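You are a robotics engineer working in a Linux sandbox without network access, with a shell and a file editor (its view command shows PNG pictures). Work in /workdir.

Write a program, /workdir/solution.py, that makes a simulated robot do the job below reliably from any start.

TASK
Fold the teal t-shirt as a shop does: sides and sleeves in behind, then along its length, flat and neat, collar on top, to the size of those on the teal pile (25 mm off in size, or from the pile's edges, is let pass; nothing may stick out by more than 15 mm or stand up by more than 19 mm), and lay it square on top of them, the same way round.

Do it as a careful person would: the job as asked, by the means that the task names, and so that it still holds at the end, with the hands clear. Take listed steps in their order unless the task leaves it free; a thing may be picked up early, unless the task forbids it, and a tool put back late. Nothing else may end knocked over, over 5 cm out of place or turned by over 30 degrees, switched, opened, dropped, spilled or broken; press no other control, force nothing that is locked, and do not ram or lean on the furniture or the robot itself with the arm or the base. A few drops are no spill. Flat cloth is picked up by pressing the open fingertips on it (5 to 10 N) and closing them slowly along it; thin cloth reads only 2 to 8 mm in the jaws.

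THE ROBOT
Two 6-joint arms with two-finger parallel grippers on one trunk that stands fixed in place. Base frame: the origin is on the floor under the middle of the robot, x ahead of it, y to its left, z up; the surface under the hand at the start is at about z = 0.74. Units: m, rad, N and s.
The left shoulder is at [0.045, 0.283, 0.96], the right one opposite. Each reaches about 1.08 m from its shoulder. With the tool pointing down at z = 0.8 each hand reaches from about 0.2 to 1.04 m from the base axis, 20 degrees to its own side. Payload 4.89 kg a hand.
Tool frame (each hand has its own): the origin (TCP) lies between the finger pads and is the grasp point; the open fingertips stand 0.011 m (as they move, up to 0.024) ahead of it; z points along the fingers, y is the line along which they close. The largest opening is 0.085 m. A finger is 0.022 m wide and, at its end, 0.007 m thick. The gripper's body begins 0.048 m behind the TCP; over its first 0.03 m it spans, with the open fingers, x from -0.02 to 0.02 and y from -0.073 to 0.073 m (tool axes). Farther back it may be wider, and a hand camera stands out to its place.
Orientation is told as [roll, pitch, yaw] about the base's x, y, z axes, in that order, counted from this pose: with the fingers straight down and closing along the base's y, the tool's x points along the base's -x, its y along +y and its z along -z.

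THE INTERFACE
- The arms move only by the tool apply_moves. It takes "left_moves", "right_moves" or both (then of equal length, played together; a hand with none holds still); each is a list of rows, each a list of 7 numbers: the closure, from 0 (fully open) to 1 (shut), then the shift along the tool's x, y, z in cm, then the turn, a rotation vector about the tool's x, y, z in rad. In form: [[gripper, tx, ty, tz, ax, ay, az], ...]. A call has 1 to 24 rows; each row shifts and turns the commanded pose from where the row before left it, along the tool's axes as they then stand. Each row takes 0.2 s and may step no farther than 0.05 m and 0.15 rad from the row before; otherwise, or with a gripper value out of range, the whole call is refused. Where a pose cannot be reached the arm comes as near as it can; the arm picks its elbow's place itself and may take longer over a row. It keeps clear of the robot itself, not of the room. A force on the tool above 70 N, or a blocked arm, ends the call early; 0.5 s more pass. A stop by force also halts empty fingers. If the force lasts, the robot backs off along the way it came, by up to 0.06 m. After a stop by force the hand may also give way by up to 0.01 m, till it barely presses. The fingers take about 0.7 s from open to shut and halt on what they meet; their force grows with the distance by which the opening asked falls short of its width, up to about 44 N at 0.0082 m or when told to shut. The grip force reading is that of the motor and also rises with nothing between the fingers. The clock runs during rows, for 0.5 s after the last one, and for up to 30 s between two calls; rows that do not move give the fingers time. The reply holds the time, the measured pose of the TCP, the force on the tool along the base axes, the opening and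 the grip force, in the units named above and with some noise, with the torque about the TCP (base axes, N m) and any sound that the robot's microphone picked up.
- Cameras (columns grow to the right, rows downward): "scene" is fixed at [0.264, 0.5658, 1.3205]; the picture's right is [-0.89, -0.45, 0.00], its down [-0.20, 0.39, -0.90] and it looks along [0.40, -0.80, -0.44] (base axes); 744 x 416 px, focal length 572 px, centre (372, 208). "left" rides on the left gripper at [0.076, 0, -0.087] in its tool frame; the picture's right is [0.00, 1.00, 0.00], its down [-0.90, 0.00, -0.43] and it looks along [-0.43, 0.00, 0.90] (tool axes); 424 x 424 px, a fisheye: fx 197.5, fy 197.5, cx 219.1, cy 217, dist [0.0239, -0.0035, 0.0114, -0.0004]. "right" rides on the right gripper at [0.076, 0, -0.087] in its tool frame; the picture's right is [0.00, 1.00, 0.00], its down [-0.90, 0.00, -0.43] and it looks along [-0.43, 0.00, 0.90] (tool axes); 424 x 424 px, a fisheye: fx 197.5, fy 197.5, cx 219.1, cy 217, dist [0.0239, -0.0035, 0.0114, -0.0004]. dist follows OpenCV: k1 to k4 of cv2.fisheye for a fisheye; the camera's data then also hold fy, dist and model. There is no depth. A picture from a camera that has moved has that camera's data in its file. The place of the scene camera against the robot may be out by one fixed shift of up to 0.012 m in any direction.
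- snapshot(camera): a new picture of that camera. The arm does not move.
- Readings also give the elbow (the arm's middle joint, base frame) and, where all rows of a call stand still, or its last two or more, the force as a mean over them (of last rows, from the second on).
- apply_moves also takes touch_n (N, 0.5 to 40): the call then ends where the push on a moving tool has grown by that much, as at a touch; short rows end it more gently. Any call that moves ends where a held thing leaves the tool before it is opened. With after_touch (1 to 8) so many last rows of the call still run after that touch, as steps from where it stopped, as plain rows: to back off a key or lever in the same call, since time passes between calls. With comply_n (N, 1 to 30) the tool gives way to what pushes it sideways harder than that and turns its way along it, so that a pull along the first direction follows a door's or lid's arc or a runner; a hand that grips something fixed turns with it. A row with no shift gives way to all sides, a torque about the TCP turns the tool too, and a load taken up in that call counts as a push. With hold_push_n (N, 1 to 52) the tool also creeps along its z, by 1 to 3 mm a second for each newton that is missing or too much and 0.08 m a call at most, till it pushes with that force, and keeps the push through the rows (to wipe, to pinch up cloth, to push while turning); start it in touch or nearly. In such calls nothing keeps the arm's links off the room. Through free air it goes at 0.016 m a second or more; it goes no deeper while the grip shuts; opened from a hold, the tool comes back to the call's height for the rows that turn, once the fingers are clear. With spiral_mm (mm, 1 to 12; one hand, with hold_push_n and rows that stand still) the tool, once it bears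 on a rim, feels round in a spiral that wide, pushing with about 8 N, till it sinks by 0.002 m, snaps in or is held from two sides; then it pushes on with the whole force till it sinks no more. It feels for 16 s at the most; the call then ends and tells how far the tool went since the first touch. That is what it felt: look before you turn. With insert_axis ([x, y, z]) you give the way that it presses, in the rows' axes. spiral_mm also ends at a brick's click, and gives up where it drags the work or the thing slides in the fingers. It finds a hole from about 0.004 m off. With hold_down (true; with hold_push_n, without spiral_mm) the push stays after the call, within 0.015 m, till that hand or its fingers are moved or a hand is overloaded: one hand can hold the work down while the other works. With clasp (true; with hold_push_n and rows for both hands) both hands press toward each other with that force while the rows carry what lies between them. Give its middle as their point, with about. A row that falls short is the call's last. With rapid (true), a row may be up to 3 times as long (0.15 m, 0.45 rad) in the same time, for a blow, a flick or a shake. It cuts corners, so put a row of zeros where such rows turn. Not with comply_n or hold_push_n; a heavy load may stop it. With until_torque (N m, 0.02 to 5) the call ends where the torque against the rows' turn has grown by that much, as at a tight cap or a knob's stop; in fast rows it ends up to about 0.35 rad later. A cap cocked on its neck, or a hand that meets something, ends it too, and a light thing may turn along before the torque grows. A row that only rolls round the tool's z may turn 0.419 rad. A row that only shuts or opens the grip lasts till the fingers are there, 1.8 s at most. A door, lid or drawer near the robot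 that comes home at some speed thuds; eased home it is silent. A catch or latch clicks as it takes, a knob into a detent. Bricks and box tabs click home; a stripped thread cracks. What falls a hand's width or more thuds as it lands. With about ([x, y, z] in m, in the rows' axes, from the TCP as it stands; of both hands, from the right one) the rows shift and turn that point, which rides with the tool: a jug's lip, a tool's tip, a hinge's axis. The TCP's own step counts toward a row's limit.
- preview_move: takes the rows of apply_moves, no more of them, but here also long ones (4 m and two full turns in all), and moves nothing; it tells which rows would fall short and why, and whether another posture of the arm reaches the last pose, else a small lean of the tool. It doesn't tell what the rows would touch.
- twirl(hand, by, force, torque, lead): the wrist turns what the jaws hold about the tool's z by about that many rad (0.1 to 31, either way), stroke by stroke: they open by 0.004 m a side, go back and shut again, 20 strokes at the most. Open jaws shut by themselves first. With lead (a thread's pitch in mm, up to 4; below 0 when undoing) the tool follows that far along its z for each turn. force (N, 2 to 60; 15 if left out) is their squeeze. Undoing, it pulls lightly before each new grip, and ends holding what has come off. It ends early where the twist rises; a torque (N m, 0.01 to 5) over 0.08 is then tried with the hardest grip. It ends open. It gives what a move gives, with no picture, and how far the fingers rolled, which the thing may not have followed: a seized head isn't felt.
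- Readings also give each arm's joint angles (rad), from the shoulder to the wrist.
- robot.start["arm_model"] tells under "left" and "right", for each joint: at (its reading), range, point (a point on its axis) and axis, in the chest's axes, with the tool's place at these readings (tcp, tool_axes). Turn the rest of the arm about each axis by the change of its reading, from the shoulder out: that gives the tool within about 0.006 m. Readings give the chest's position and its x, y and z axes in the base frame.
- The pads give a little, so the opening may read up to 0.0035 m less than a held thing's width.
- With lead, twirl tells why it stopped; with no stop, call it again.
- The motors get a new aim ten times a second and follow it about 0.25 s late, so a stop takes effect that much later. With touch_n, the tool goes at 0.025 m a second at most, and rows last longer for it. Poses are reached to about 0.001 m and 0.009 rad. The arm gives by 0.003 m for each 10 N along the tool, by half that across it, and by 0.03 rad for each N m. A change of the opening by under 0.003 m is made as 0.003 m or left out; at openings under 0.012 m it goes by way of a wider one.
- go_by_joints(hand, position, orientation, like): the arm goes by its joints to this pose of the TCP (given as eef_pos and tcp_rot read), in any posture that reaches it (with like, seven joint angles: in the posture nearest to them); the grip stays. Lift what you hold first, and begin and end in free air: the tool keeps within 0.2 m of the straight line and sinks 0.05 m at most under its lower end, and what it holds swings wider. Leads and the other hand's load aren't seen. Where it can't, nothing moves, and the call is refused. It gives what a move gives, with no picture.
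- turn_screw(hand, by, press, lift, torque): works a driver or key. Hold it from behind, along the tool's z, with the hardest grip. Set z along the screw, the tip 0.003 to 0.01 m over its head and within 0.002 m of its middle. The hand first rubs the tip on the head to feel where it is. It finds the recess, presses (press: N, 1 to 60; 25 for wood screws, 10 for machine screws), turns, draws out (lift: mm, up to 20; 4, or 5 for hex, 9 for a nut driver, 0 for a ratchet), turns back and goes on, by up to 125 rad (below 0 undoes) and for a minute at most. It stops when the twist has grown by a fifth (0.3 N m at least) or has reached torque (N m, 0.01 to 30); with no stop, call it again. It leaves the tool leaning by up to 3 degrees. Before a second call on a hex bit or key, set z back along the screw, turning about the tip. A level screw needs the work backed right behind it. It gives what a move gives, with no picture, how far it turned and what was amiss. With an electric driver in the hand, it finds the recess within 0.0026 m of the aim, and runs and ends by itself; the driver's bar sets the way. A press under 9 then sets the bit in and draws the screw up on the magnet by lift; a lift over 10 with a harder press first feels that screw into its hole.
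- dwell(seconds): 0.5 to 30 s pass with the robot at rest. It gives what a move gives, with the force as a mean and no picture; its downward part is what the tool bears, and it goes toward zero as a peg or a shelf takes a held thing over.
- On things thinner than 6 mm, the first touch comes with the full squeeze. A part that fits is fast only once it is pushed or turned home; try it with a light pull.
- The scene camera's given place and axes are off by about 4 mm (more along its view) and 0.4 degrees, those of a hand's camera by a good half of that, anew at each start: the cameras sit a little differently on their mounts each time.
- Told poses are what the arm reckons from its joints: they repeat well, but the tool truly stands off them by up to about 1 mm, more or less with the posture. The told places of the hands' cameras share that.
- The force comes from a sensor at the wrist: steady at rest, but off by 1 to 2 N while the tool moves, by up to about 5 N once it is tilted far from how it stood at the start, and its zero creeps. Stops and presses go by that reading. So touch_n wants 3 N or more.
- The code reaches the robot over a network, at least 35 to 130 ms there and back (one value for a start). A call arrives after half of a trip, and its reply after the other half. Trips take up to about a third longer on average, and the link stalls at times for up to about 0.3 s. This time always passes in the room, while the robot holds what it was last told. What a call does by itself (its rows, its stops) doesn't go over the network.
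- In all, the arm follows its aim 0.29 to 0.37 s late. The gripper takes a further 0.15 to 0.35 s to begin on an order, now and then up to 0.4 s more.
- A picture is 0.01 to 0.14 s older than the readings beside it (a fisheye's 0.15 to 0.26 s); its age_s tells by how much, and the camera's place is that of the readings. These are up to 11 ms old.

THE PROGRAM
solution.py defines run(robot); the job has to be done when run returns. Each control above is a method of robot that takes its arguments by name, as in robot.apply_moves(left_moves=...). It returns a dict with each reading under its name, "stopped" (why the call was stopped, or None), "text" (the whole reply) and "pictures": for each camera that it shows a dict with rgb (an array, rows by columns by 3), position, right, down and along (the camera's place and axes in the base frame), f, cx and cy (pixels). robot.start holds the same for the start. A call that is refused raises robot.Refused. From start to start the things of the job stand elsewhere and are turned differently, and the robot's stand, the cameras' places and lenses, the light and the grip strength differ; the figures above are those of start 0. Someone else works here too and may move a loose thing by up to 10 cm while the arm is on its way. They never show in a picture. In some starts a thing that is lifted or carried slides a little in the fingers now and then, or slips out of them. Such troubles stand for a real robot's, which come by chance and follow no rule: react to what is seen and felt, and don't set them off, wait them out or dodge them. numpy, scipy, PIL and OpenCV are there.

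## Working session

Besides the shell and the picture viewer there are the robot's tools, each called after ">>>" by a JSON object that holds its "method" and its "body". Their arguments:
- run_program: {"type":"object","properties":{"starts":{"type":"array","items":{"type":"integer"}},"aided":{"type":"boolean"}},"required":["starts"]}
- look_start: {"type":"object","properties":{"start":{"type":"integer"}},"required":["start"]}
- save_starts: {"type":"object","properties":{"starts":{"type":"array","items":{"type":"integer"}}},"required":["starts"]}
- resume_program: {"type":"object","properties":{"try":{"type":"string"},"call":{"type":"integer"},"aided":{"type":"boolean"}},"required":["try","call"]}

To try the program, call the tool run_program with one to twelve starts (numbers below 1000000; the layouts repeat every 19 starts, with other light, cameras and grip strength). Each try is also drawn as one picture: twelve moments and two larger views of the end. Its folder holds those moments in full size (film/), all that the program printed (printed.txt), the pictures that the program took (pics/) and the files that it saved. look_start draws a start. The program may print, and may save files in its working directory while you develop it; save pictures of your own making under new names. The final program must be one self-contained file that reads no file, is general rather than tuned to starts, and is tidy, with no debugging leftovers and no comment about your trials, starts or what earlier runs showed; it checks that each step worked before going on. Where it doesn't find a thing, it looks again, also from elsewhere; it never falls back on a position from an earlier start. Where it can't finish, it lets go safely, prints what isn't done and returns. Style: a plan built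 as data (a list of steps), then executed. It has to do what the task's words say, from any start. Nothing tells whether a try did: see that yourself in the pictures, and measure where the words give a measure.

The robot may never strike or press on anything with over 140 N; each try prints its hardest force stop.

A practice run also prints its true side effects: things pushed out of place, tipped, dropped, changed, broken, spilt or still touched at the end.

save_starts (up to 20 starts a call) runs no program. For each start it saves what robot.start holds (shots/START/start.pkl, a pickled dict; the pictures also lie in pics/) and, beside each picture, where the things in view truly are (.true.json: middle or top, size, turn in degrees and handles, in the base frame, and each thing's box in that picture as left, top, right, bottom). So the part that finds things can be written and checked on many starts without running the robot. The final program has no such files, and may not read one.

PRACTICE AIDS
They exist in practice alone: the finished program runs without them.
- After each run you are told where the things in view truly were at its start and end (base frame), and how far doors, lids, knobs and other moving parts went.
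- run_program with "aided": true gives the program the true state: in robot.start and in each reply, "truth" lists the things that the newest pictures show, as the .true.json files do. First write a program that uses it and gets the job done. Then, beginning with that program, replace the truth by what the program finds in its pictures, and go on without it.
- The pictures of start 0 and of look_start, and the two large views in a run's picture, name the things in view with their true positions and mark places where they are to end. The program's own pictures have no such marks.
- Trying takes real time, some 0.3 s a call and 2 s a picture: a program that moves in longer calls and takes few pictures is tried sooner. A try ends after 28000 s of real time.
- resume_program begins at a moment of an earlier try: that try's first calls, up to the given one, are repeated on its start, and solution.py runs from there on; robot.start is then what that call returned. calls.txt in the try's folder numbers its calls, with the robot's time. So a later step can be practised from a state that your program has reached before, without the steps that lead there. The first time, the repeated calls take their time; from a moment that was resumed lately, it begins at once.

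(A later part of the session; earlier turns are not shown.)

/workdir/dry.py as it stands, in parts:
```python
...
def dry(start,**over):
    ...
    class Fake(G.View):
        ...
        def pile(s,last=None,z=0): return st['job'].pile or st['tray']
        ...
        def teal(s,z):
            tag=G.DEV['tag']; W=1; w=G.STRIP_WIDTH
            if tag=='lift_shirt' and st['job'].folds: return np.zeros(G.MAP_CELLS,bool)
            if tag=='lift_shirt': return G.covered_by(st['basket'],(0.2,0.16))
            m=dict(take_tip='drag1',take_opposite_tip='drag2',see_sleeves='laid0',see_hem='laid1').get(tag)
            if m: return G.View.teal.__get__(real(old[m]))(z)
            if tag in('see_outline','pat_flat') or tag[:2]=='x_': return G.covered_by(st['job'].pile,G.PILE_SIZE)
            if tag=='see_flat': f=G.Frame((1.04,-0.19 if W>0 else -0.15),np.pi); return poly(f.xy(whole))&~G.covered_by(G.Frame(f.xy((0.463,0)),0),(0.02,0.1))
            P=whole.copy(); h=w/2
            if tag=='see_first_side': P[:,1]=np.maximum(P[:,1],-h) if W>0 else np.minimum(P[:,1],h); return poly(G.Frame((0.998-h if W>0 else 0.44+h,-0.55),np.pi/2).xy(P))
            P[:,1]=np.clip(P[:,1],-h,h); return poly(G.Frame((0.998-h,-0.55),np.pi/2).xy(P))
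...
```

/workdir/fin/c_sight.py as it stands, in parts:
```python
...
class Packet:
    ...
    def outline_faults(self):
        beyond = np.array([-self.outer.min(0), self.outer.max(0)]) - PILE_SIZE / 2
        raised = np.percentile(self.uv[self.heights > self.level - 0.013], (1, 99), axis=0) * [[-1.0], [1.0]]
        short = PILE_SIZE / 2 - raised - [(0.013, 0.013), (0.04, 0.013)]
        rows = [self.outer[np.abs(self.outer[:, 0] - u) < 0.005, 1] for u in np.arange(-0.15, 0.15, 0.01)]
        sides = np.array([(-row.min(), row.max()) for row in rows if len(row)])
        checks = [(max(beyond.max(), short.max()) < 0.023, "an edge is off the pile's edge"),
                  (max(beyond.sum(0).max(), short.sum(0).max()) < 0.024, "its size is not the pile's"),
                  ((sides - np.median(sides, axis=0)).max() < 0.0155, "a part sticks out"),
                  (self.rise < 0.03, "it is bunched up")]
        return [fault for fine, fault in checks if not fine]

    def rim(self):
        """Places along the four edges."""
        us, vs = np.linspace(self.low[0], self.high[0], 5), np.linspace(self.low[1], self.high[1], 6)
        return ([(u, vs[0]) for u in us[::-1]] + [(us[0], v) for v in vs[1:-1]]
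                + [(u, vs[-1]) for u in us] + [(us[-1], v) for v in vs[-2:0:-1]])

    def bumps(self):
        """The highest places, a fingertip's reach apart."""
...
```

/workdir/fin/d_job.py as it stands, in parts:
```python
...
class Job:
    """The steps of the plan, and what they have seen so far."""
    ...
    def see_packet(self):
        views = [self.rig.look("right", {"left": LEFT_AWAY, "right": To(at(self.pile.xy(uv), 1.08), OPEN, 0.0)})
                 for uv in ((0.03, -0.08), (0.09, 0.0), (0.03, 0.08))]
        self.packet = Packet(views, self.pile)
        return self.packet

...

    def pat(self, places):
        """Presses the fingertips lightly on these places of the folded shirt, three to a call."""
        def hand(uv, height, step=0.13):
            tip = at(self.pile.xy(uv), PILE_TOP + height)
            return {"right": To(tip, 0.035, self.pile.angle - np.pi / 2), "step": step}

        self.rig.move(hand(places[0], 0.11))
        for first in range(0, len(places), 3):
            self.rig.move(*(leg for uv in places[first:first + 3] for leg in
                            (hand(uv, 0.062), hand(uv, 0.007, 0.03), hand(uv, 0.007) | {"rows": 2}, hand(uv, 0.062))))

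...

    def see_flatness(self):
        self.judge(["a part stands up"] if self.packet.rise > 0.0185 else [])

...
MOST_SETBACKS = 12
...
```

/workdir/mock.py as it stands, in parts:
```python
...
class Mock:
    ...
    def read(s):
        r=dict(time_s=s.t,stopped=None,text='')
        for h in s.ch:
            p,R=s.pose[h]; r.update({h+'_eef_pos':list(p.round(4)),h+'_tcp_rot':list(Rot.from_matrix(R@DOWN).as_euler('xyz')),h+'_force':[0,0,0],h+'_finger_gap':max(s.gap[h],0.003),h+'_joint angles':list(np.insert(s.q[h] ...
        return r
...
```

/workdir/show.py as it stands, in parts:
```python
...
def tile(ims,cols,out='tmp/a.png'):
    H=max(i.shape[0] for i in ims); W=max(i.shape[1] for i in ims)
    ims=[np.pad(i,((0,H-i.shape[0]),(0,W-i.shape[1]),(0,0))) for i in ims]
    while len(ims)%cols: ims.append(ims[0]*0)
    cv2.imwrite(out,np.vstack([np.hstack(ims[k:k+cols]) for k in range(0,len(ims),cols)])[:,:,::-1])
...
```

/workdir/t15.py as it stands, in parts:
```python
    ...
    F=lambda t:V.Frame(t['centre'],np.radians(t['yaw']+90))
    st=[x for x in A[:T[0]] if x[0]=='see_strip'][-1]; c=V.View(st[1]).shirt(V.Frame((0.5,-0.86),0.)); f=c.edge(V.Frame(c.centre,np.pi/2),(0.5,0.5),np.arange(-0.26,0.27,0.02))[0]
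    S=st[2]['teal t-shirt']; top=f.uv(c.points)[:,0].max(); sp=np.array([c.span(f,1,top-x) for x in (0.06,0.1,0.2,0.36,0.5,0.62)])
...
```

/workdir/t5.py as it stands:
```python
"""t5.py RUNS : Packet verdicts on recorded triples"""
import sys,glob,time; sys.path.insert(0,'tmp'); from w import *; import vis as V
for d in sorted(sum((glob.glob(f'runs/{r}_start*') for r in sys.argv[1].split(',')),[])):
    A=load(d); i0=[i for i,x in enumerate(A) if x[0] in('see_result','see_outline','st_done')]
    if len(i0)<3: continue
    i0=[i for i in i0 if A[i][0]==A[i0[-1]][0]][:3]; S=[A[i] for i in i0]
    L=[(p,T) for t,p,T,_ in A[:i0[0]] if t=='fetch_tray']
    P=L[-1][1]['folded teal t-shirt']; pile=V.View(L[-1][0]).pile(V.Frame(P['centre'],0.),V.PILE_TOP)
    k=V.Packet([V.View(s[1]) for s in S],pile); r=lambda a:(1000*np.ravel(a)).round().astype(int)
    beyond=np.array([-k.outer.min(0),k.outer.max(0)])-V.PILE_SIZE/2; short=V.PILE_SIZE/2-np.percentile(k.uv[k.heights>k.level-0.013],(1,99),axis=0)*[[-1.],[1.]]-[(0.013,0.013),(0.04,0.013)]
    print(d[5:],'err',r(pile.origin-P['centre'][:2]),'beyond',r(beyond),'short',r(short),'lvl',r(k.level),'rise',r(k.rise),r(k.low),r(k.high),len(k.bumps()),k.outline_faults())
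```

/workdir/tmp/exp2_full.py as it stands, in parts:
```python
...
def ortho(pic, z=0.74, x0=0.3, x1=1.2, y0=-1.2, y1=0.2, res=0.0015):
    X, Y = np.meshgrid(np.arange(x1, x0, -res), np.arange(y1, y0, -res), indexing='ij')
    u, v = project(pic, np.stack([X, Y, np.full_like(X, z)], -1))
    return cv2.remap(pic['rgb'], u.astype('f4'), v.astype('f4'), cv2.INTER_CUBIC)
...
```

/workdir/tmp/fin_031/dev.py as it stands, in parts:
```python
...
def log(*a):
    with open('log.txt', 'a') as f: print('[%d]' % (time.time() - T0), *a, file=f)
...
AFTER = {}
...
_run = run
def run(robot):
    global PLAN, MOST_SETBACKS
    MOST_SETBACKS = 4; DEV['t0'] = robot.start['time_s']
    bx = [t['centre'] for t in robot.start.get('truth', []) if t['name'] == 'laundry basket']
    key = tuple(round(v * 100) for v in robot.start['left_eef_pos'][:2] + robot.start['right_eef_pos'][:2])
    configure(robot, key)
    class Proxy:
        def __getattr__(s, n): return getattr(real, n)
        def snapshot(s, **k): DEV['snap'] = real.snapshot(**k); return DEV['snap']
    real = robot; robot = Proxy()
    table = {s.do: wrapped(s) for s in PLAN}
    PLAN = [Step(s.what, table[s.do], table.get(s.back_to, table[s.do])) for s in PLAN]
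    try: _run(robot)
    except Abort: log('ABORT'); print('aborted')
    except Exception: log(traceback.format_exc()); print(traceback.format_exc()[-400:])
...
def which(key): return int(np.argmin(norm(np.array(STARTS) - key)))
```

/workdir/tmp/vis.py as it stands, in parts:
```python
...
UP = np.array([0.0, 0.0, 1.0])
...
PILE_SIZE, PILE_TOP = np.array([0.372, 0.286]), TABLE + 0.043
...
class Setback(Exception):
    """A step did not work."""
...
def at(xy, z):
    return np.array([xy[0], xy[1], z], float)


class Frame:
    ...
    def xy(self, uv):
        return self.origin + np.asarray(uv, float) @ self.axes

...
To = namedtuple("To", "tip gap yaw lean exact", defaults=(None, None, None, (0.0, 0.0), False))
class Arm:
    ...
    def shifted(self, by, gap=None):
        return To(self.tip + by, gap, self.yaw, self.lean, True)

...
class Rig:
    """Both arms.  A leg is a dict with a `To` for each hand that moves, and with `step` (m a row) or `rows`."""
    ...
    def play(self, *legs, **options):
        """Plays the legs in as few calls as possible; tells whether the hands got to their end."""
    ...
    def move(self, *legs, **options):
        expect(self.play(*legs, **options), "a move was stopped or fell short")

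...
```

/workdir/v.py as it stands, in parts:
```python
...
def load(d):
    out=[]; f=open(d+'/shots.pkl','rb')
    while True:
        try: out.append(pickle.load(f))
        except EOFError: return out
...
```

```bash
cd /workdir; python3 - <<'EOF'
def rep(a,b):
    global s
    assert s.count(a)==1,(s.count(a),a); s=s.replace(a,b)
p='fin/c_sight.py'; s=open(p).read()
rep('''        checks = [(max(beyond.max(), short.max()) < 0.023, "an edge is off the pile's edge"),
                  (max(beyond.sum(0).max(), short.sum(0).max()) < 0.024, "its size is not the pile's"),
''','''        checks = [(beyond.max() < 0.018 and short.max() < 0.023, "an edge is off the pile's edge"),
                  (beyond.sum(0).max() < 0.02 and short.sum(0).max() < 0.024, "its size is not the pile's"),
''')
open(p,'w').write(s)
p='fin/d_job.py'; s=open(p).read()
a=s.index('    def pat(self, places):'); b=s.index('    def see_flatness(self):')
s=s[:a]+'''    def pat(self, places, low):
        """Presses the fingertips on these places of the folded shirt, down to `low` over the pile, three to a call."""
        def hand(uv, height, step=0.13):
            tip = at(self.pile.xy(uv), PILE_TOP + height)
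            return {"right": To(tip, 0.035, self.pile.angle - np.pi / 2), "step": step}

        self.rig.move(hand(places[0], 0.11))
        for first in range(0, len(places), 3):
            self.rig.move(*(leg for uv in places[first:first + 3] for leg in
                            (hand(uv, 0.062), hand(uv, low, 0.033), hand(uv, low) | {"rows": 2}, hand(uv, 0.062))))

    def pat_flat(self):
        """Pats the edges and the bumps lightly, then firmly, and once more what still stands up."""
        for low in (0.007, -0.002):
            self.pat(self.see_packet().rim() + self.packet.bumps(), low)
        if self.see_packet().rise > 0.011:
            self.pat(self.packet.bumps(), -0.002)
            self.see_packet()

'''+s[b:]
open(p,'w').write(s)
EOF
cp fin/x1.py tmp/x1_033.py; cat > fin/x1.py <<'EOF'
def configure(robot, key):
    global MOST_SETBACKS
    k = which(key); log('variant', k); DEV['limit'] = 640; MOST_SETBACKS = 8
    slips = {2: [('fold_onto_pile', 3, 'right')], 3: [('fold_onto_pile', 6, 'left')],
             4: [('lay_flat', 2, 'right'), ('tuck_first_side', 7, 'left')], 5: [('spread_by_tips', 1, 'left'), ('tuck_second_side', 3, 'right')]}.get(k, [])
    _carry = Rig.carry
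    def carry(self, *legs):
        if slips and DEV['tag'] == slips[0][0] and (len(legs) > 4 or DEV['tag'] == 'spread_by_tips' and self.arms['left'].tip[2] > 1.2):
            _, n, name = slips.pop(0); self.move(*legs[:n]); log('SLIP', name); a = self.arms[name]
            self.play({name: To(gap=0.03)}, {name: To(), 'rows': 3}); self.play({name: a.shifted(0.03 * UP)}, {name: To(gap=0.0)}); raise Setback('forced slip')
        _carry(self, *legs)
    Rig.carry = carry
    def outline_(job):
        if k == 0 and job.folds == 1: raise Setback('forced')
        if k in (2, 3, 5) or k == 1 and job.folds > 1: raise Abort
    AFTER['see_outline'] = outline_
    if k == 1:
        Job.pat = lambda *a: None
        def flat(job): raise Setback('forced')
        AFTER['return_tray'] = lambda job: None
        AFTER['see_flatness'] = flat
EOF
./mk x1; python3 dry.py 1 2 3 4 5 2>&1 | grep -v "fold_onto_pile t" | cut -c1-150 | tail -40; python3 t5.py 033; awk 'length>120{print FILENAME": "FNR": "length}' fin/[abcd]_*.py
```

```text
During handling of the above exception, another exception occurred:

Traceback (most recent call last):
  File "<string>", line 1150, in run
  File "<string>", line 1073, in run
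ValueError: <function Job.lift_shirt at 0x7f5f10f140e0> is not in list

end 91.39999999999998
== start 5
SETBACK forced slip
Could not spread the shirt by these tips: forced slip.
Traceback (most recent call last):
  File "<string>", line 1063, in run
  File "<string>", line 1126, in do
  File "<string>", line 854, in spread_by_tips
  File "<string>", line 850, in spread
  File "<string>", line 1164, in carry
Setback: forced slip

During handling of the above exception, another exception occurred:

Traceback (most recent call last):
  File "<string>", line 1150, in run
  File "<string>", line 1073, in run
ValueError: <function Job.lift_shirt at 0x7f5f113daf20> is not in list

 do
  File "<string>", line 854, in spread_by_tips
  File "<string>", line 850, in spread
  File "<string>", line 1164, in carry
Setback: forced slip

During handling of the above exception, another exception occurred:

Traceback (most recent call last):
  File "<string>", line 1150, in run
  File "<string>", line 1073, in run
ValueError: <function Job.lift_shirt at 0x7f5f113daf20> is not in list

end 66.89999999999999
033_start10 err [ 3 -3] beyond [ 1  5 -4 12] short [ -3  -5   2 -14] lvl [25] rise [10] [-152 -129] [130 139] 9 []
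033_start11 err [-1 -1] beyond [ 4 -2 -3  3] short [2 6 8 4] lvl [28] rise [13] [-147 -120] [127 122] 9 []
033_start12 err [ 1 -3] beyond [ 0 -5  4  8] short [ 2  6 -4 -4] lvl [24] rise [15] [-150 -120] [132 129] 9 []
033_start13 err [ 1 -4] beyond [ 3 -5  6 18] short [ -3   7 -14 -21] lvl [21] rise [9] [-154 -119] [136 146] 6 ["an edge is off the pile's edge"]
033_start15 err [2 0] beyond [-3  3  5 11] short [  2  -1   2 -10] lvl [27] rise [12] [-148 -128] [137 136] 9 []
033_start8 err [-2 -3] beyond [ 6  8 -7  0] short [-8 -6  0 -3] lvl [24] rise [13] [-158 -131] [127 129] 9 []
```

```bash
cd /workdir; python3 - <<'EOF'
p='fin/dev.py'; s=open(p).read()
s=s.replace("    try: _run(robot)\n","    Job.lift_shirt = table[Job.lift_shirt]\n    try: _run(robot)\n"); open(p,'w').write(s)
EOF
./mk x1; python3 dry.py 1 2 3 4 5 2>&1 | grep -v "fold_onto_pile t" | cut -c1-150 | tail -60
```

```text
== start 1
Could not make sure that nothing stands up: forced.
aborted
end 376.20000000000033
== start 2
SETBACK forced slip
Could not fold the shirt along its length onto the pile: forced slip.
aborted
end 317.90000000000003
== start 3
SETBACK forced slip
Could not fold the shirt along its length onto the pile: forced slip.
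aborted
end 312.00000000000006
== start 4
SETBACK forced slip
Could not lay the shirt flat: forced slip.
SETBACK forced slip
Could not fold the first side and sleeve in behind: forced slip.
end 455.2000000000002
== start 5
SETBACK forced slip
Could not spread the shirt by these tips: forced slip.
SETBACK forced slip
Could not fold the second side and sleeve in behind: forced slip.
aborted
end 300.2
```

>>> {"method": "run_program", "body": {"starts": [0,1,2,3,4,5], "aided": true}}

```text
start 0: the program ran to its end; ended at 670 s after 318 calls; force stops 0; side effects: uniform basket was pushed out of place; pile tray was pushed out of place; picture: runs/034_start0/film.png
truly, at the start (base frame, m): teal t-shirt middle [0.603, -0.038, 0.788], its own corners (two of the hem, then the upper outer ends) [[0.612, -0.132, 0.748], [0.584, -0.027, 0.746], [0.734, -0.118, 0.756], [0.544, -0.108, 0.745]], the middle of its top edge [0.636, 0.073, 0.748], 12% lying open; laundry basket middle [0.626, -0.03, 0.782], turned -90.0 degrees
truly, at the end (base frame, m): teal t-shirt middle [0.553, -0.298, 0.748], its own corners (two of the hem, then the upper outer ends) [[0.85, -0.083, 0.742], [0.836, -0.534, 0.742], [0.475, -0.573, 0.741], [0.466, 0.038, 0.754]], the middle of its top edge [0.582, -0.255, 0.746], 62% lying open
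truly, parts that move: brown carton left top flap turns from 90 (shut) to 0 (open) degrees: 0 at the start, 0 to 0 on the way, 0 at the end; label roll turns from 0 (shut) to 360 (open) degrees: 0 at the start, 0 to 0 on the way, 0 at the end
Could not make sure that it lies neat and square on the pile: forced.
Could not make sure that it lies flat and face up: the shirt does not lie face up.
Could not make sure that it lies neat and square on the pile: a part sticks out.
aborted

start 1: the program ran to its end; ended at 276 s after 183 calls; force stops 0; side effects: staff tee on the floor; uniform basket was pushed out of place; pile tray was pushed out of place; picture: runs/034_start1/film.png
truly, at the start (base frame, m): teal t-shirt middle [0.601, -0.038, 0.788], its own corners (two of the hem, then the upper outer ends) [[0.621, -0.131, 0.748], [0.581, -0.03, 0.745], [0.74, -0.102, 0.756], [0.55, -0.114, 0.745]], the middle of its top edge [0.62, 0.076, 0.748], 12% lying open; laundry basket middle [0.623, -0.028, 0.782], turned -83.0 degrees
truly, at the end (base frame, m): teal t-shirt middle [0.457, 0.425, 0.026], its own corners (two of the hem, then the upper outer ends) [[0.458, 0.51, 0.017], [0.587, 0.328, 0.014], [0.325, 0.41, 0.048], [0.329, 0.253, 0.001]], the middle of its top edge [0.376, 0.509, 0.002], 23% lying open
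Could not spread it till its hem lies free: I cannot find the shirt.
Could not take a tip of the shirt: I cannot find the shirt.
Could not take a tip of the shirt: I cannot find the shirt.
Could not take a tip of the shirt: I cannot find the shirt.
Could not take a tip of the shirt: I cannot find the shirt.
Could not take a tip of the shirt: I cannot find the shirt.
Could not take a tip of the shirt: I cannot find the shirt.
Could not take a tip of the shirt: I cannot find the shirt.
Could not take a tip of the shirt: I cannot find the shirt.
Not done: take a tip of the shirt; take the opposite tip; spread the shirt by these tips; spread it till its hem lies free; lay the shirt flat; make sure that it lies flat and face up; fold the first side and sleeve in behind; make sure of the first side; fold the second side and sleeve in behind; make sure of the width; bring the pile near; fold the shirt along its length onto the pile; make sure that it lies neat and square on the pile; put the tray back; pat the folded shirt flat; make sure that nothing stands up; put the basket back; take the hands clear

start 2: the program ran to its end; ended at 671 s after 318 calls; force stops 0; side effects: uniform basket was pushed out of place; pile tray was pushed out of place; picture: runs/034_start2/film.png
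truly, at the start (base frame, m): teal t-shirt middle [0.535, -0.02, 0.788], its own corners (two of the hem, then the upper outer ends) [[0.543, -0.114, 0.748], [0.516, -0.009, 0.746], [0.665, -0.101, 0.756], [0.475, -0.089, 0.745]], the middle of its top edge [0.568, 0.091, 0.748], 12% lying open; laundry basket middle [0.558, -0.012, 0.782], turned -90.0 degrees
truly, at the end (base frame, m): teal t-shirt middle [0.575, -0.267, 0.746], its own corners (two of the hem, then the upper outer ends) [[0.912, -0.03, 0.742], [0.893, -0.511, 0.742], [0.446, -0.61, 0.75], [0.462, 0.079, 0.747]], the middle of its top edge [0.543, -0.28, 0.746], 73% lying open
truly, parts that move: label roll turns from 0 (shut) to 360 (open) degrees: 0 at the start, 0 to 0 on the way, 0 at the end
Could not fold the shirt along its length onto the pile: forced slip.
Could not spread it till its hem lies free: the hem does not come free.
Could not take a tip of the shirt: a pinch took no cloth.
Could not spread it till its hem lies free: the cloth lies out of reach.
Could not make sure that it lies flat and face up: the shirt does not lie face up.
aborted

start 3: the program ran to its end; ended at 645 s after 297 calls; force stops 0; side effects: uniform basket was pushed out of place; pile tray was pushed out of place; picture: runs/034_start3/film.png
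truly, at the start (base frame, m): teal t-shirt middle [0.602, -0.025, 0.788], its own corners (two of the hem, then the upper outer ends) [[0.597, -0.119, 0.748], [0.585, -0.012, 0.746], [0.719, -0.124, 0.756], [0.533, -0.085, 0.745]], the middle of its top edge [0.652, 0.08, 0.748], 12% lying open; laundry basket middle [0.626, -0.02, 0.782], turned -99.0 degrees
truly, at the end (base frame, m): teal t-shirt middle [0.49, -0.055, 0.796], its own corners (two of the hem, then the upper outer ends) [[0.636, 0.007, 0.79], [0.621, -0.117, 0.79], [0.576, -0.059, 0.79], [0.577, -0.083, 0.808]], the middle of its top edge [0.681, -0.06, 0.786], 28% lying open; folded teal t-shirt middle [0.499, -0.055, 0.773], turned -90.0 degrees; folded teal t-shirt middle [0.508, -0.058, 0.753], turned -91.0 degrees; uniform tray middle [0.495, -0.059, 0.745], turned -90.0 degrees
truly, parts that move: label roll turns from 0 (shut) to 360 (open) degrees: 0 at the start, 0 to 0 on the way, 0 at the end
Could not spread it till its hem lies free: a shut hand holds nothing.
Could not fold the shirt along its length onto the pile: forced slip.
Could not make sure of the width: the shirt is not where it should be.
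aborted

start 4: the program ran to its end; ended at 647 s after 299 calls; force stops 0; side effects: pile tray was pushed out of place; uniform basket was pushed out of place; picture: runs/034_start4/film.png
truly, at the start (base frame, m): teal t-shirt middle [0.558, -0.039, 0.788], its own corners (two of the hem, then the upper outer ends) [[0.57, -0.133, 0.748], [0.539, -0.029, 0.746], [0.691, -0.114, 0.756], [0.501, -0.111, 0.745]], the middle of its top edge [0.587, 0.073, 0.748], 12% lying open; laundry basket middle [0.58, -0.03, 0.782], turned -88.0 degrees
truly, at the end (base frame, m): teal t-shirt middle [0.697, -0.188, 0.744], its own corners (two of the hem, then the upper outer ends) [[1.041, 0.05, 0.742], [1.058, -0.414, 0.753], [0.487, -0.423, 0.753], [0.48, 0.079, 0.741]], the middle of its top edge [0.397, -0.186, 0.742], 90% lying open
truly, parts that move: label roll turns from 0 (shut) to 360 (open) degrees: 0 at the start, 0 to 0 on the way, 0 at the end
Could not lay the shirt flat: forced slip.
Could not make sure that it lies flat and face up: the shirt does not lie face up.
Could not fold the first side and sleeve in behind: forced slip.
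Could not make sure that it lies flat and face up: the shirt does not lie face up.
Could not make sure that it lies flat and face up: the shirt does not lie flat.
Could not make sure that it lies flat and face up: the shirt does not lie face up.
Could not make sure that it lies flat and face up: the shirt does not lie face up.
aborted

start 5: the program ran to its end; ended at 644 s after 304 calls; force stops 0; side effects: uniform basket was pushed out of place; pile tray was pushed out of place; staff tee is still touched; picture: runs/034_start5/film.png
truly, at the start (base frame, m): teal t-shirt middle [0.595, -0.037, 0.788], its own corners (two of the hem, then the upper outer ends) [[0.606, -0.131, 0.748], [0.576, -0.027, 0.746], [0.727, -0.114, 0.756], [0.537, -0.108, 0.745]], the middle of its top edge [0.625, 0.075, 0.748], 12% lying open; laundry basket middle [0.617, -0.028, 0.782], turned -89.0 degrees
truly, at the end (base frame, m): teal t-shirt middle [0.59, -0.368, 0.786], its own corners (two of the hem, then the upper outer ends) [[0.583, -0.494, 0.758], [0.634, -0.57, 0.941], [0.533, -0.361, 0.741], [0.674, -0.168, 0.741]], the middle of its top edge [0.614, -0.11, 0.741], 24% lying open; folded teal t-shirt middle [0.5, -0.853, 0.773], turned -89.0 degrees; folded teal t-shirt middle [0.508, -0.856, 0.753], turned -90.0 degrees; uniform tray middle [0.496, -0.858, 0.745], turned -90.0 degrees
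truly, parts that move: label roll turns from 0 (shut) to 360 (open) degrees: 0 at the start, 0 to 0 on the way, 0 at the end
Could not spread the shirt by these tips: forced slip.
Could not spread it till its hem lies free: the hem does not come free.
Could not make sure that it lies flat and face up: the shirt does not lie face up.
Could not fold the second side and sleeve in behind: forced slip.
Could not spread it till its hem lies free: the cloth lies out of reach.
aborted
```

```bash
cd /workdir; grep -n "" runs/034_start1/log.txt | sed -n '/STEP lift_shirt/,/STEP free_hem/p' | head -60 | cut -c1-250; cat g.py
```

```text
23:[42] STEP lift_shirt 26.5
24:[44]  28.6 dt 2.1 ('l', [0.661, -0.036, 1.03], [0.2, 0.1, 0.4], 0.0853) ('r', [0.62, -0.5, 1.1], [-0.3, -0.5, 0.1], 0.0853) 
25:[45]   SNAP lift_shirt left [[0.621, -0.131, 0.748], [0.581, -0.03, 0.745], [0.74, -0.102, 0.756], [0.55, -0.114, 0.745]] [0.62, 0.076, 0.748] 0.888
26:[152]  35.3 dt 6.7 ('l', [0.576, -0.024, 0.831], [0.0, 0.4, 0.1], 0.0061) 
27:[214]  38.4 dt 3.1 ('l', [0.56, 0.1, 1.48], [-1.4, -2.2, -2.1], 0.0061) 
28:[214] STEP clear_tray 38.4
29:[214]   seen pile [0.502, -0.859, 0.0] basket [0.621, -0.031, 0.128] truth [('laundr', [0.623, -0.028, 0.782], -83.0)]
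30:[214] STEP clear_basket 38.4
31:[233]  40.1 dt 1.7 ('r', [0.585, -0.144, 0.99], [-0.6, 0.0, 0.4], 0.0853) 
32:[236]   SNAP clear_basket right [[0.629, 0.062, 1.186], [0.65, 0.113, 1.171], [0.54, 0.159, 1.104], [0.561, 0.033, 1.1]] [0.482, 0.127, 1.157] 1.514
33:[253]  42.1 dt 2.0 ('r', [0.588, -0.144, 0.833], [-0.5, -0.1, 0.2], 0.0454) 
34:[266]  43.8 dt 1.7 ('r', [0.588, -0.144, 0.81], [0.0, -0.1, 0.5], 0.0454) 
35:[289]  45.9 dt 2.1 ('r', [0.588, -0.144, 0.788], [-0.1, -0.5, 0.3], 0.004) 
36:[324]  48.9 dt 3.0 ('r', [0.91, -0.73, 0.786], [0.2, -0.1, 3.1], 0.004) 
37:[344]  51.0 dt 2.1 ('r', [0.91, -0.73, 0.9], [-0.8, 0.4, 0.6], 0.0446) 
38:[358]  52.3 dt 1.3 ('r', [0.91, -0.73, 0.99], [-0.8, 0.1, 0.7], 0.085) 
39:[360]   SNAP clear_basket right [[0.63, 0.07, 1.185], [0.651, 0.124, 1.171], [0.544, 0.167, 1.106], [0.562, 0.045, 1.098]] [0.486, 0.133, 1.157] 1.514
40:[360]   seen pile [0.502, -0.859, 0.0] basket [1.014, -0.778, -1.58] truth [('laundr', [1.018, -0.78, 0.782], -180.0)]
41:[360] STEP take_tip 52.3
42:[445]  57.5 dt 5.2 ('l', [0.6, 0.15, 0.856], [0.2, 0.3, -0.1], 0.0061) ('r', [0.68, -0.3, 1.04], [-0.5, -0.2, 0.4], 0.085) 
43:[448]   SNAP take_tip right [[0.652, -0.012, 0.741], [0.707, 0.034, 0.742], [0.586, 0.085, 0.741], [0.586, -0.1, 0.741]] [0.532, 0.055, 0.741] 0.889
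44:[472]  59.3 dt 1.8 ('r', [0.602, -0.101, 0.78], [-0.5, 0.3, 0.6], 0.05) 
45:[504]  61.8 dt 2.5 ('r', [0.602, -0.101, 0.743], [-1.0, -0.7, 2.1], 0.05) NOT ARRIVED ["stopped in row 4 (right hand): the force on the tool changed by as much as was asked; the commanded pose now lies on the row's line, as far along as t"]
46:[584]  68.8 dt 7.0 ('r', [0.602, -0.101, 0.741], [0.1, 1.4, 5.2], 0.0032) 
47:[584] STEP take_opposite_tip 68.8
48:[603]  70.5 dt 1.7 ('l', [0.6, 0.151, 0.87], [0.3, 0.8, 0.2], 0.0853) ('r', [0.602, -0.101, 0.78], [-0.2, 0.3, -0.1], 0.0029) 
49:[662]  76.0 dt 5.5 ('l', [0.68, -0.02, 1.04], [0.2, 1.0, 0.3], 0.0853) ('r', [0.6, -0.6, 1.03], [-0.1, 0.7, 0.1], 0.0029) 
50:[665]   SNAP take_opposite_tip left [[0.632, -0.375, 0.742], [0.721, -0.14, 0.742], [0.521, -0.123, 0.741], [0.586, -0.605, 1.032]] [0.605, -0.439, 0.742] 1.047
51:[676]  77.5 dt 1.5 ('l', [0.778, -0.098, 0.78], [0.4, 0.6, 0.2], 0.05) 
52:[698]  80.1 dt 2.6 ('l', [0.778, -0.098, 0.746], [-0.3, 0.7, 3.0], 0.0504) NOT ARRIVED ["stopped in row 4 (left hand): the force on the tool changed by as much as was asked; the commanded pose now lies on the row's line, as far along as th"]
53:[726]  82.9 dt 2.8 ('l', [0.778, -0.098, 0.744], [-0.1, -0.7, 3.9], 0.005) 
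54:[726] STEP spread_by_tips 82.9
55:[747]  84.8 dt 1.9 ('l', [0.62, 0.043, 1.34], [-0.3, -1.4, -2.0], 0.0047) ('r', [0.62, -0.563, 1.34], [-0.4, 0.7, -0.7], 0.0029) 
56:[780]  88.2 dt 3.4 ('l', [0.616, 0.1, 1.338], [-0.5, -4.2, -1.4], 0.0047) ('r', [0.621, -0.62, 1.339], [-0.2, 3.3, -0.3], 0.0032) NOT ARRIVED ["stopped in row 8 (left hand): the force on the tool changed by as much as was asked; the commanded pose
57:[815]  91.4 dt 3.2 ('l', [0.44, 0.092, 0.766], [0.8, -2.0, 0.5], 0.0043) ('r', [0.44, -0.612, 0.766], [-0.5, 2.6, 0.1], 0.0032) 
58:[831]  93.0 dt 1.6 ('l', [0.44, 0.092, 0.766], [0.5, 0.6, 0.7], 0.0252) ('r', [0.44, -0.612, 0.766], [0.0, 0.6, 0.2], 0.0252) 
59:[838]  94.4 dt 1.4 ('l', [0.44, 0.092, 0.826], [0.3, 0.5, 0.5], 0.0252) ('r', [0.44, -0.612, 0.826], [-0.1, 0.3, -0.2], 0.0252) 
60:[838] STEP free_hem 94.4
96:[1414] STEP lift_shirt 154.7
97:[1414] STEP clear_tray 154.7
98:[1414]   seen pile [0.502, -0.859, 0.0] basket [1.014, -0.778, -1.58] truth []
99:[1414] STEP clear_basket 154.7
100:[1414]   seen pile [0.502, -0.859, 0.0] basket [1.014, -0.778, -1.58] truth []
101:[1414] STEP take_tip 154.7
102:[1416] 156.0 dt 1.3 ('l', [0.5, 0.4, 1.09], [0.0, 0.0, 0.7], 0.0853) ('r', [0.68, -0.2, 1.23], [-0.9, 0.1, 0.7], 0.0853) 
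103:[1417]   SNAP take_tip right [[0.458, 0.51, 0.017], [0.587, 0.328, 0.014], [0.325, 0.41, 0.048], [0.329, 0.253, 0.001]] [0.376, 0.509, 0.002] 0.079
104:[1419] 157.7 dt 1.7 ('l', [0.5, 0.4, 1.09], [0.3, -0.1, 1.0], 0.0853) ('r', [0.62, -0.45, 1.2], [0.2, 0.1, 0.3], 0.0853) 
105:[1420]   SNAP take_tip right [[0.458, 0.51, 0.017], [0.587, 0.328, 0.014], [0.325, 0.41, 0.048], [0.329, 0.253, 0.001]] [0.376, 0.509, 0.002] 0.079
106:[1423] 159.5 dt 1.8 ('l', [0.5, 0.4, 1.09], [0.1, 0.1, 0.5], 0.0853) ('r', [0.62, -0.75, 1.2], [0.0, 0.5, -0.3], 0.0853) 
107:[1424]   SNAP take_tip right [[0.458, 0.51, 0.017], [0.587, 0.328, 0.014], [0.325, 0.41, 0.048], [0.329, 0.253, 0.001]] [0.376, 0.509, 0.002] 0.079
108:[1426] 162.0 dt 2.5 ('l', [0.5, 0.4, 1.09], [0.1, 0.4, 0.4], 0.0853) ('r', [0.62, -0.1, 1.2], [-0.2, -0.6, 0.0], 0.0853) 
109:[1428]   SNAP take_tip right [[0.458, 0.51, 0.017], [0.587, 0.328, 0.014], [0.325, 0.41, 0.048], [0.329, 0.253, 0.001]] [0.376, 0.509, 0.002] 0.079
110:[1428] SETBACK I cannot find the shirt
111:[1430] 163.7 dt 1.7 ('r', [0.621, -0.1, 1.199], [-0.2, 0.4, -0.4], 0.0454) 
112:[1432] 165.4 dt 1.7 ('l', [0.5, 0.401, 1.09], [0.4, 0.1, 0.1], 0.0454) 
113:[1432] STEP lift_shirt 165.4
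114:[1432] STEP clear_tray 165.4
115:[1432]   seen pile [0.502, -0.859, 0.0] basket [1.014, -0.778, -1.58] truth []
116:[1432] STEP clear_basket 165.4
117:[1432]   seen pile [0.502, -0.859, 0.0] basket [1.014, -0.778, -1.58] truth []
"""g.py RUN tags [starts] : grid of orthos, one row per start"""
import sys,glob; from w import *
run=sys.argv[1]; tags=sys.argv[2].split(','); ims=[]; cols=int(sys.argv[4]) if len(sys.argv)>4 else 6
for d in sorted(glob.glob(f'runs/{run}_start*'),key=lambda s:int(s.split('start')[1])):
    k=d.split('start')[1]
    if len(sys.argv)>3 and sys.argv[3]!='.' and k not in sys.argv[3].split(','): continue
    for t,p,T,_ in load(d):
        if t in tags:
            box=(0.3,1.12,-0.66,0.2); res=0.0027; o=lab(ortho(p,0.748,*box,res),k+' '+t.replace('see_','')); q=T.get('teal t-shirt')
            if q:
                for j,c in enumerate(q['own_corners']+[q['neck']]): cv2.putText(o,'hHsSn'[j],(int((box[3]-c[1])/res)-4,int((box[1]-c[0])/res)+4),0,0.45,(255,255,0) if j<2 else (255,0,255),1)
            ims.append(o)
tile(ims,cols)
```

View /workdir/runs/034_start1/film.png

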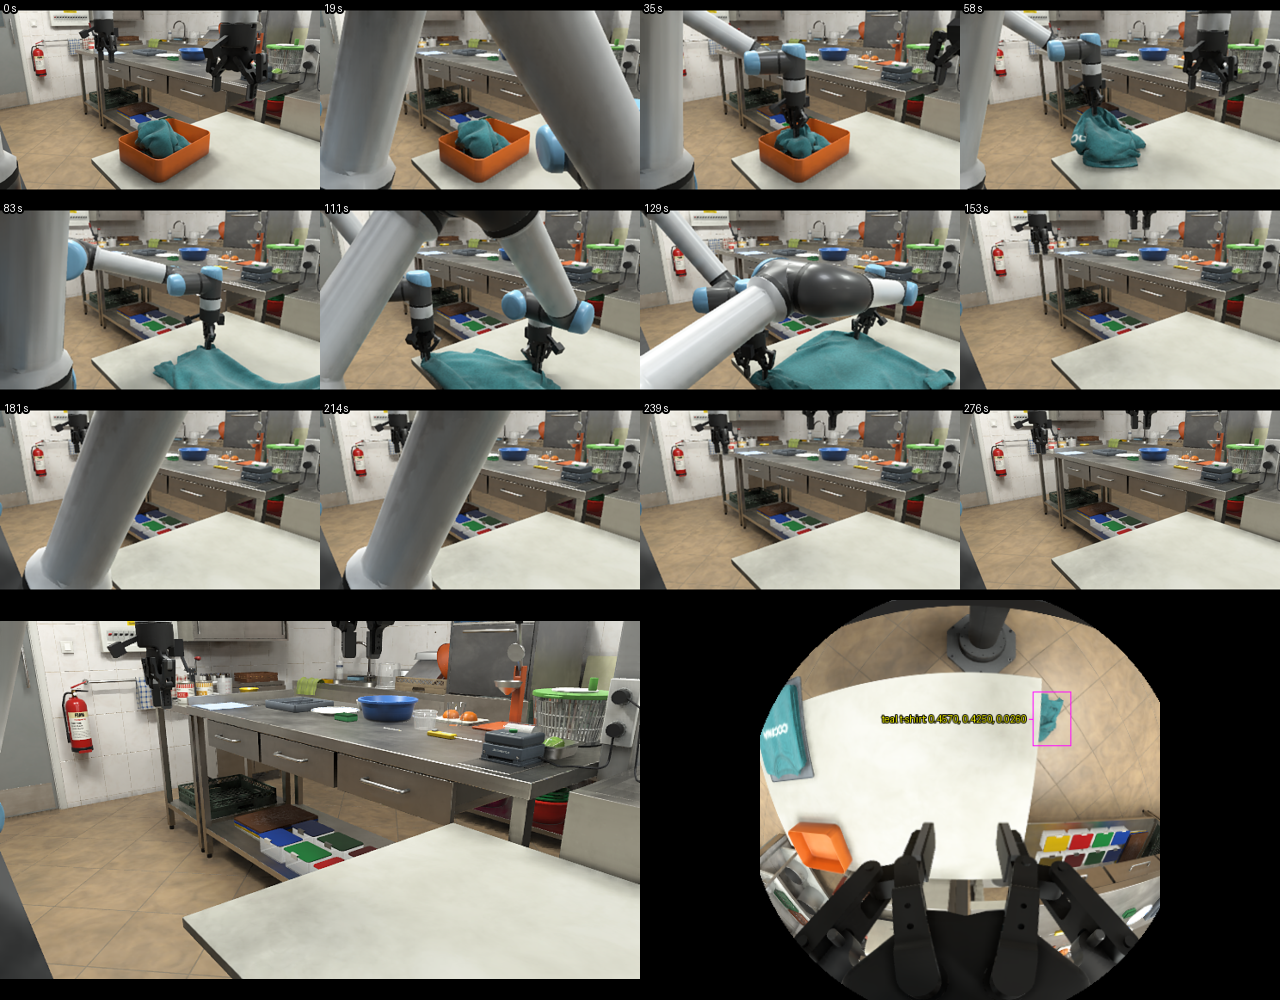

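```bash
cd /workdir; sed -n 60,95p runs/034_start1/log.txt | cut -c1-200; python3 g.py 034 take_opposite_tip,free_hem 1 4
```

```text
[838] STEP free_hem 94.4
[841]  96.5 dt 2.1 ('l', [0.5, 0.4, 1.09], [0.4, 0.9, -0.1], 0.085) ('r', [0.68, -0.2, 1.23], [-0.4, 0.2, 0.8], 0.0853) 
[842]   SNAP free_hem right [[0.696, -0.217, 0.742], [0.473, 0.081, 0.742], [0.619, 0.003, 0.741], [0.431, -0.624, 0.746]] [0.62, -0.361, 0.742] 0.788
[842]   fit 0.21 [0.716, -0.162] 2.71
[842]   fit 0.61 [0.022, -0.112] -0.25
[842]   fit 0.53 [0.043, -0.362] 0.48
[855]  99.1 dt 2.6 ('l', [0.426, 0.074, 0.74], [1.6, -1.9, 11.0], 0.0518) ('r', [0.692, -0.214, 0.74], [-1.0, -0.9, 9.9], 0.0508) 
[998] 110.6 dt 11.5 ('l', [0.426, 0.074, 0.741], [-1.9, -0.2, 17.9], 0.004) ('r', [0.692, -0.214, 0.741], [-1.7, 0.8, 7.0], 0.0043) 
[1033] 113.7 dt 3.1 ('l', [0.62, -0.064, 1.34], [-1.1, -2.1, -1.6], 0.0036) ('r', [0.62, -0.456, 1.34], [-0.3, 0.9, -0.4], 0.004) 
[1052] 116.2 dt 2.5 ('l', [0.621, -0.031, 1.339], [-1.0, -5.2, -1.4], 0.0036) ('r', [0.622, -0.491, 1.34], [-0.6, 3.4, -0.8], 0.0047) NOT ARRIVED ["stopped in row 5 (left hand): the force on the tool 
[1089] 119.4 dt 3.2 ('l', [0.44, -0.038, 0.766], [0.1, -1.7, 0.7], 0.0036) ('r', [0.44, -0.482, 0.766], [0.7, 2.1, 0.0], 0.0043) 
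[1122] 121.9 dt 2.5 ('l', [0.44, -0.038, 0.766], [0.1, 0.5, 0.8], 0.0256) ('r', [0.44, -0.482, 0.766], [-0.2, 0.1, 0.3], 0.0256) 
[1139] 123.2 dt 1.3 ('l', [0.44, -0.038, 0.826], [-0.2, 0.6, 0.6], 0.0256) ('r', [0.44, -0.482, 0.826], [-0.2, 0.0, -0.1], 0.0256) 
[1144] 125.4 dt 2.2 ('l', [0.5, 0.4, 1.09], [-0.4, 0.5, 0.2], 0.0853) ('r', [0.68, -0.2, 1.23], [-0.7, -0.2, 0.4], 0.0853) 
[1146]   SNAP free_hem right [[0.462, -0.489, 0.745], [0.491, -0.056, 0.749], [0.767, -0.045, 0.741], [0.876, -0.435, 0.741]] [0.878, -0.124, 0.742] 0.78
[1146]   fit 0.72 [0.896, -0.22] 3.05
[1146]   fit 0.60 [0.259, -0.092] -0.35
[1146]   fit 0.68 [0.259, -0.264] 0.29
[1165] 128.6 dt 3.2 ('l', [0.408, -0.04, 0.74], [1.4, -0.5, 11.1], 0.0511) ('r', [0.903, -0.063, 0.741], [-0.7, -0.2, 5.6], 0.0504) 
[1210] 131.9 dt 3.3 ('l', [0.408, -0.04, 0.741], [1.0, 0.1, 9.4], 0.0025) ('r', [0.903, -0.064, 0.741], [-4.7, -0.4, 7.0], 0.004) 
[1252] 134.5 dt 2.6 ('l', [0.62, -0.012, 1.34], [-0.8, -2.5, -0.6], 0.0025) ('r', [0.62, -0.508, 1.34], [-0.2, 1.3, -0.7], 0.004) 
[1276] 137.0 dt 2.5 ('l', [0.621, 0.022, 1.34], [-1.7, -5.8, -0.6], 0.0025) ('r', [0.621, -0.543, 1.339], [-0.3, 4.3, -0.3], 0.004) NOT ARRIVED ["stopped in row 5 (right hand): the force on the tool c
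[1314] 140.2 dt 3.2 ('l', [0.44, 0.015, 0.766], [0.0, -1.6, 0.7], 0.0025) ('r', [0.44, -0.535, 0.766], [0.3, 2.6, 0.4], 0.004) 
[1328] 141.6 dt 1.4 ('l', [0.44, 0.015, 0.766], [-0.2, 0.0, 0.6], 0.0252) ('r', [0.44, -0.535, 0.766], [0.0, 0.3, 0.3], 0.0248) 
[1341] 142.9 dt 1.3 ('l', [0.44, 0.015, 0.826], [-0.8, 0.3, -0.2], 0.0252) ('r', [0.44, -0.535, 0.826], [-0.5, 0.3, 0.3], 0.0248) 
[1381] 145.2 dt 2.3 ('l', [0.5, 0.4, 1.09], [-0.1, 0.1, 0.3], 0.0853) ('r', [0.68, -0.2, 1.23], [-0.4, 0.4, 0.5], 0.0853) 
[1387]   SNAP free_hem right [[0.46, 0.51, 0.021], [0.588, 0.325, 0.059], [0.335, 0.409, 0.076], [0.329, 0.253, 0.001]] [0.376, 0.509, 0.002] 0.083
[1401] 146.9 dt 1.7 ('l', [0.5, 0.4, 1.09], [0.2, 0.1, 0.4], 0.0853) ('r', [0.62, -0.45, 1.2], [-0.3, 0.2, 0.2], 0.0853) 
[1403]   SNAP free_hem right [[0.458, 0.51, 0.017], [0.587, 0.328, 0.014], [0.325, 0.41, 0.048], [0.329, 0.253, 0.001]] [0.376, 0.509, 0.002] 0.079
[1405] 148.8 dt 1.9 ('l', [0.5, 0.4, 1.09], [0.1, 0.1, 0.3], 0.0853) ('r', [0.62, -0.75, 1.2], [-0.3, 0.2, -0.5], 0.0853) 
[1406]   SNAP free_hem right [[0.458, 0.51, 0.017], [0.587, 0.328, 0.014], [0.325, 0.41, 0.048], [0.329, 0.253, 0.001]] [0.376, 0.509, 0.002] 0.079
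[1409] 151.0 dt 2.2 ('l', [0.5, 0.4, 1.09], [-0.1, -0.1, 0.5], 0.0853) ('r', [0.62, -0.1, 1.2], [0.0, -0.3, 0.4], 0.0853) 
[1410]   SNAP free_hem right [[0.458, 0.51, 0.017], [0.587, 0.328, 0.014], [0.325, 0.41, 0.048], [0.329, 0.253, 0.001]] [0.376, 0.509, 0.002] 0.079
[1410] SETBACK I cannot find the shirt
[1412] 152.9 dt 1.9 ('r', [0.618, -0.099, 1.2], [0.0, 0.4, 0.0], 0.0454) 
[1414] 154.7 dt 1.8 ('l', [0.5, 0.4, 1.09], [-0.1, 0.2, -0.3], 0.0454) 
```

View /workdir/tmp/a.png

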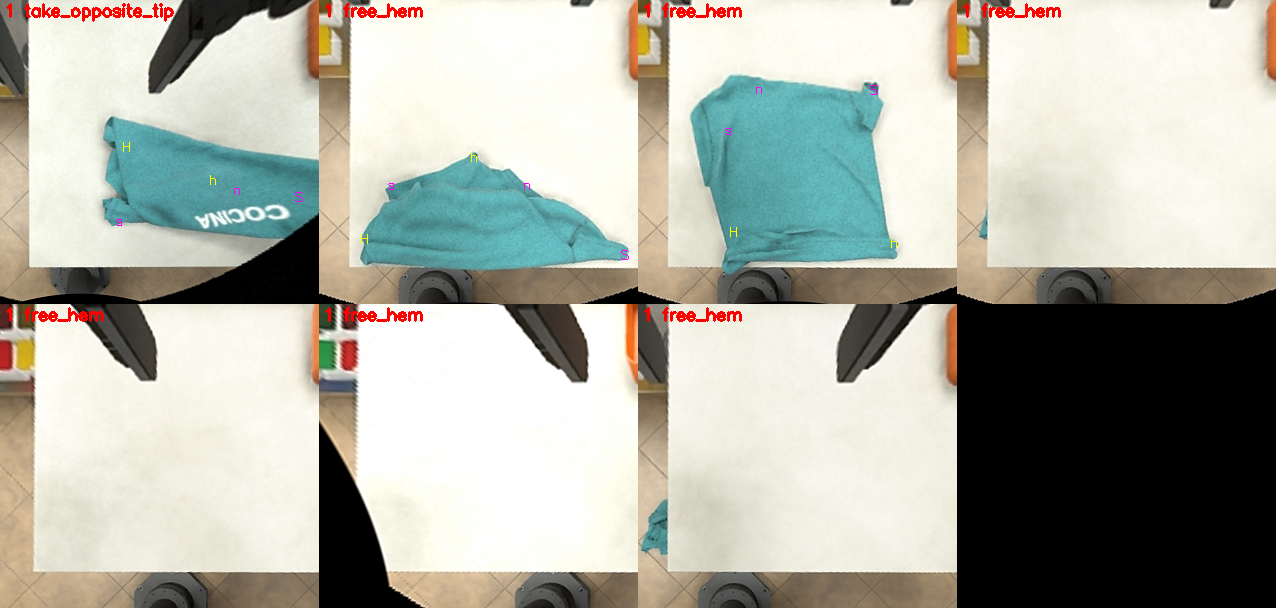

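```bash
cd /workdir; cat > g2.py <<'EOF'
"""g2.py RUN_startK [from] : all table looks in order, with setbacks"""
import sys,glob; from w import *
ims=[]
for spec in sys.argv[1].split(','):
  d='runs/'+spec
  for i,(t,p,T,_) in enumerate(load(d)):
    if t in('take_tip','take_opposite_tip','free_hem','see_flat','see_first_side','see_strip') and i>=int((sys.argv+[0])[2]):
        box=(0.3,1.12,-0.7,0.2); res=0.0036; o=lab(ortho(p,0.748,*box,res),'%s/%d %s'%(spec[9:],i,t.replace('see_','').replace('take_','').replace('opposite','opp'))); q=T.get('teal t-shirt')
        if q:
            for j,c in enumerate(q['own_corners']+[q['neck']]): cv2.putText(o,'hHsSn'[j],(int((box[3]-c[1])/res)-4,int((box[1]-c[0])/res)+4),0,0.45,(255,255,0) if j<2 else (255,0,255),1)
        ims.append(o)
tile(ims,8)
EOF
python3 g2.py 034_start4
```

```text
(no output)
```

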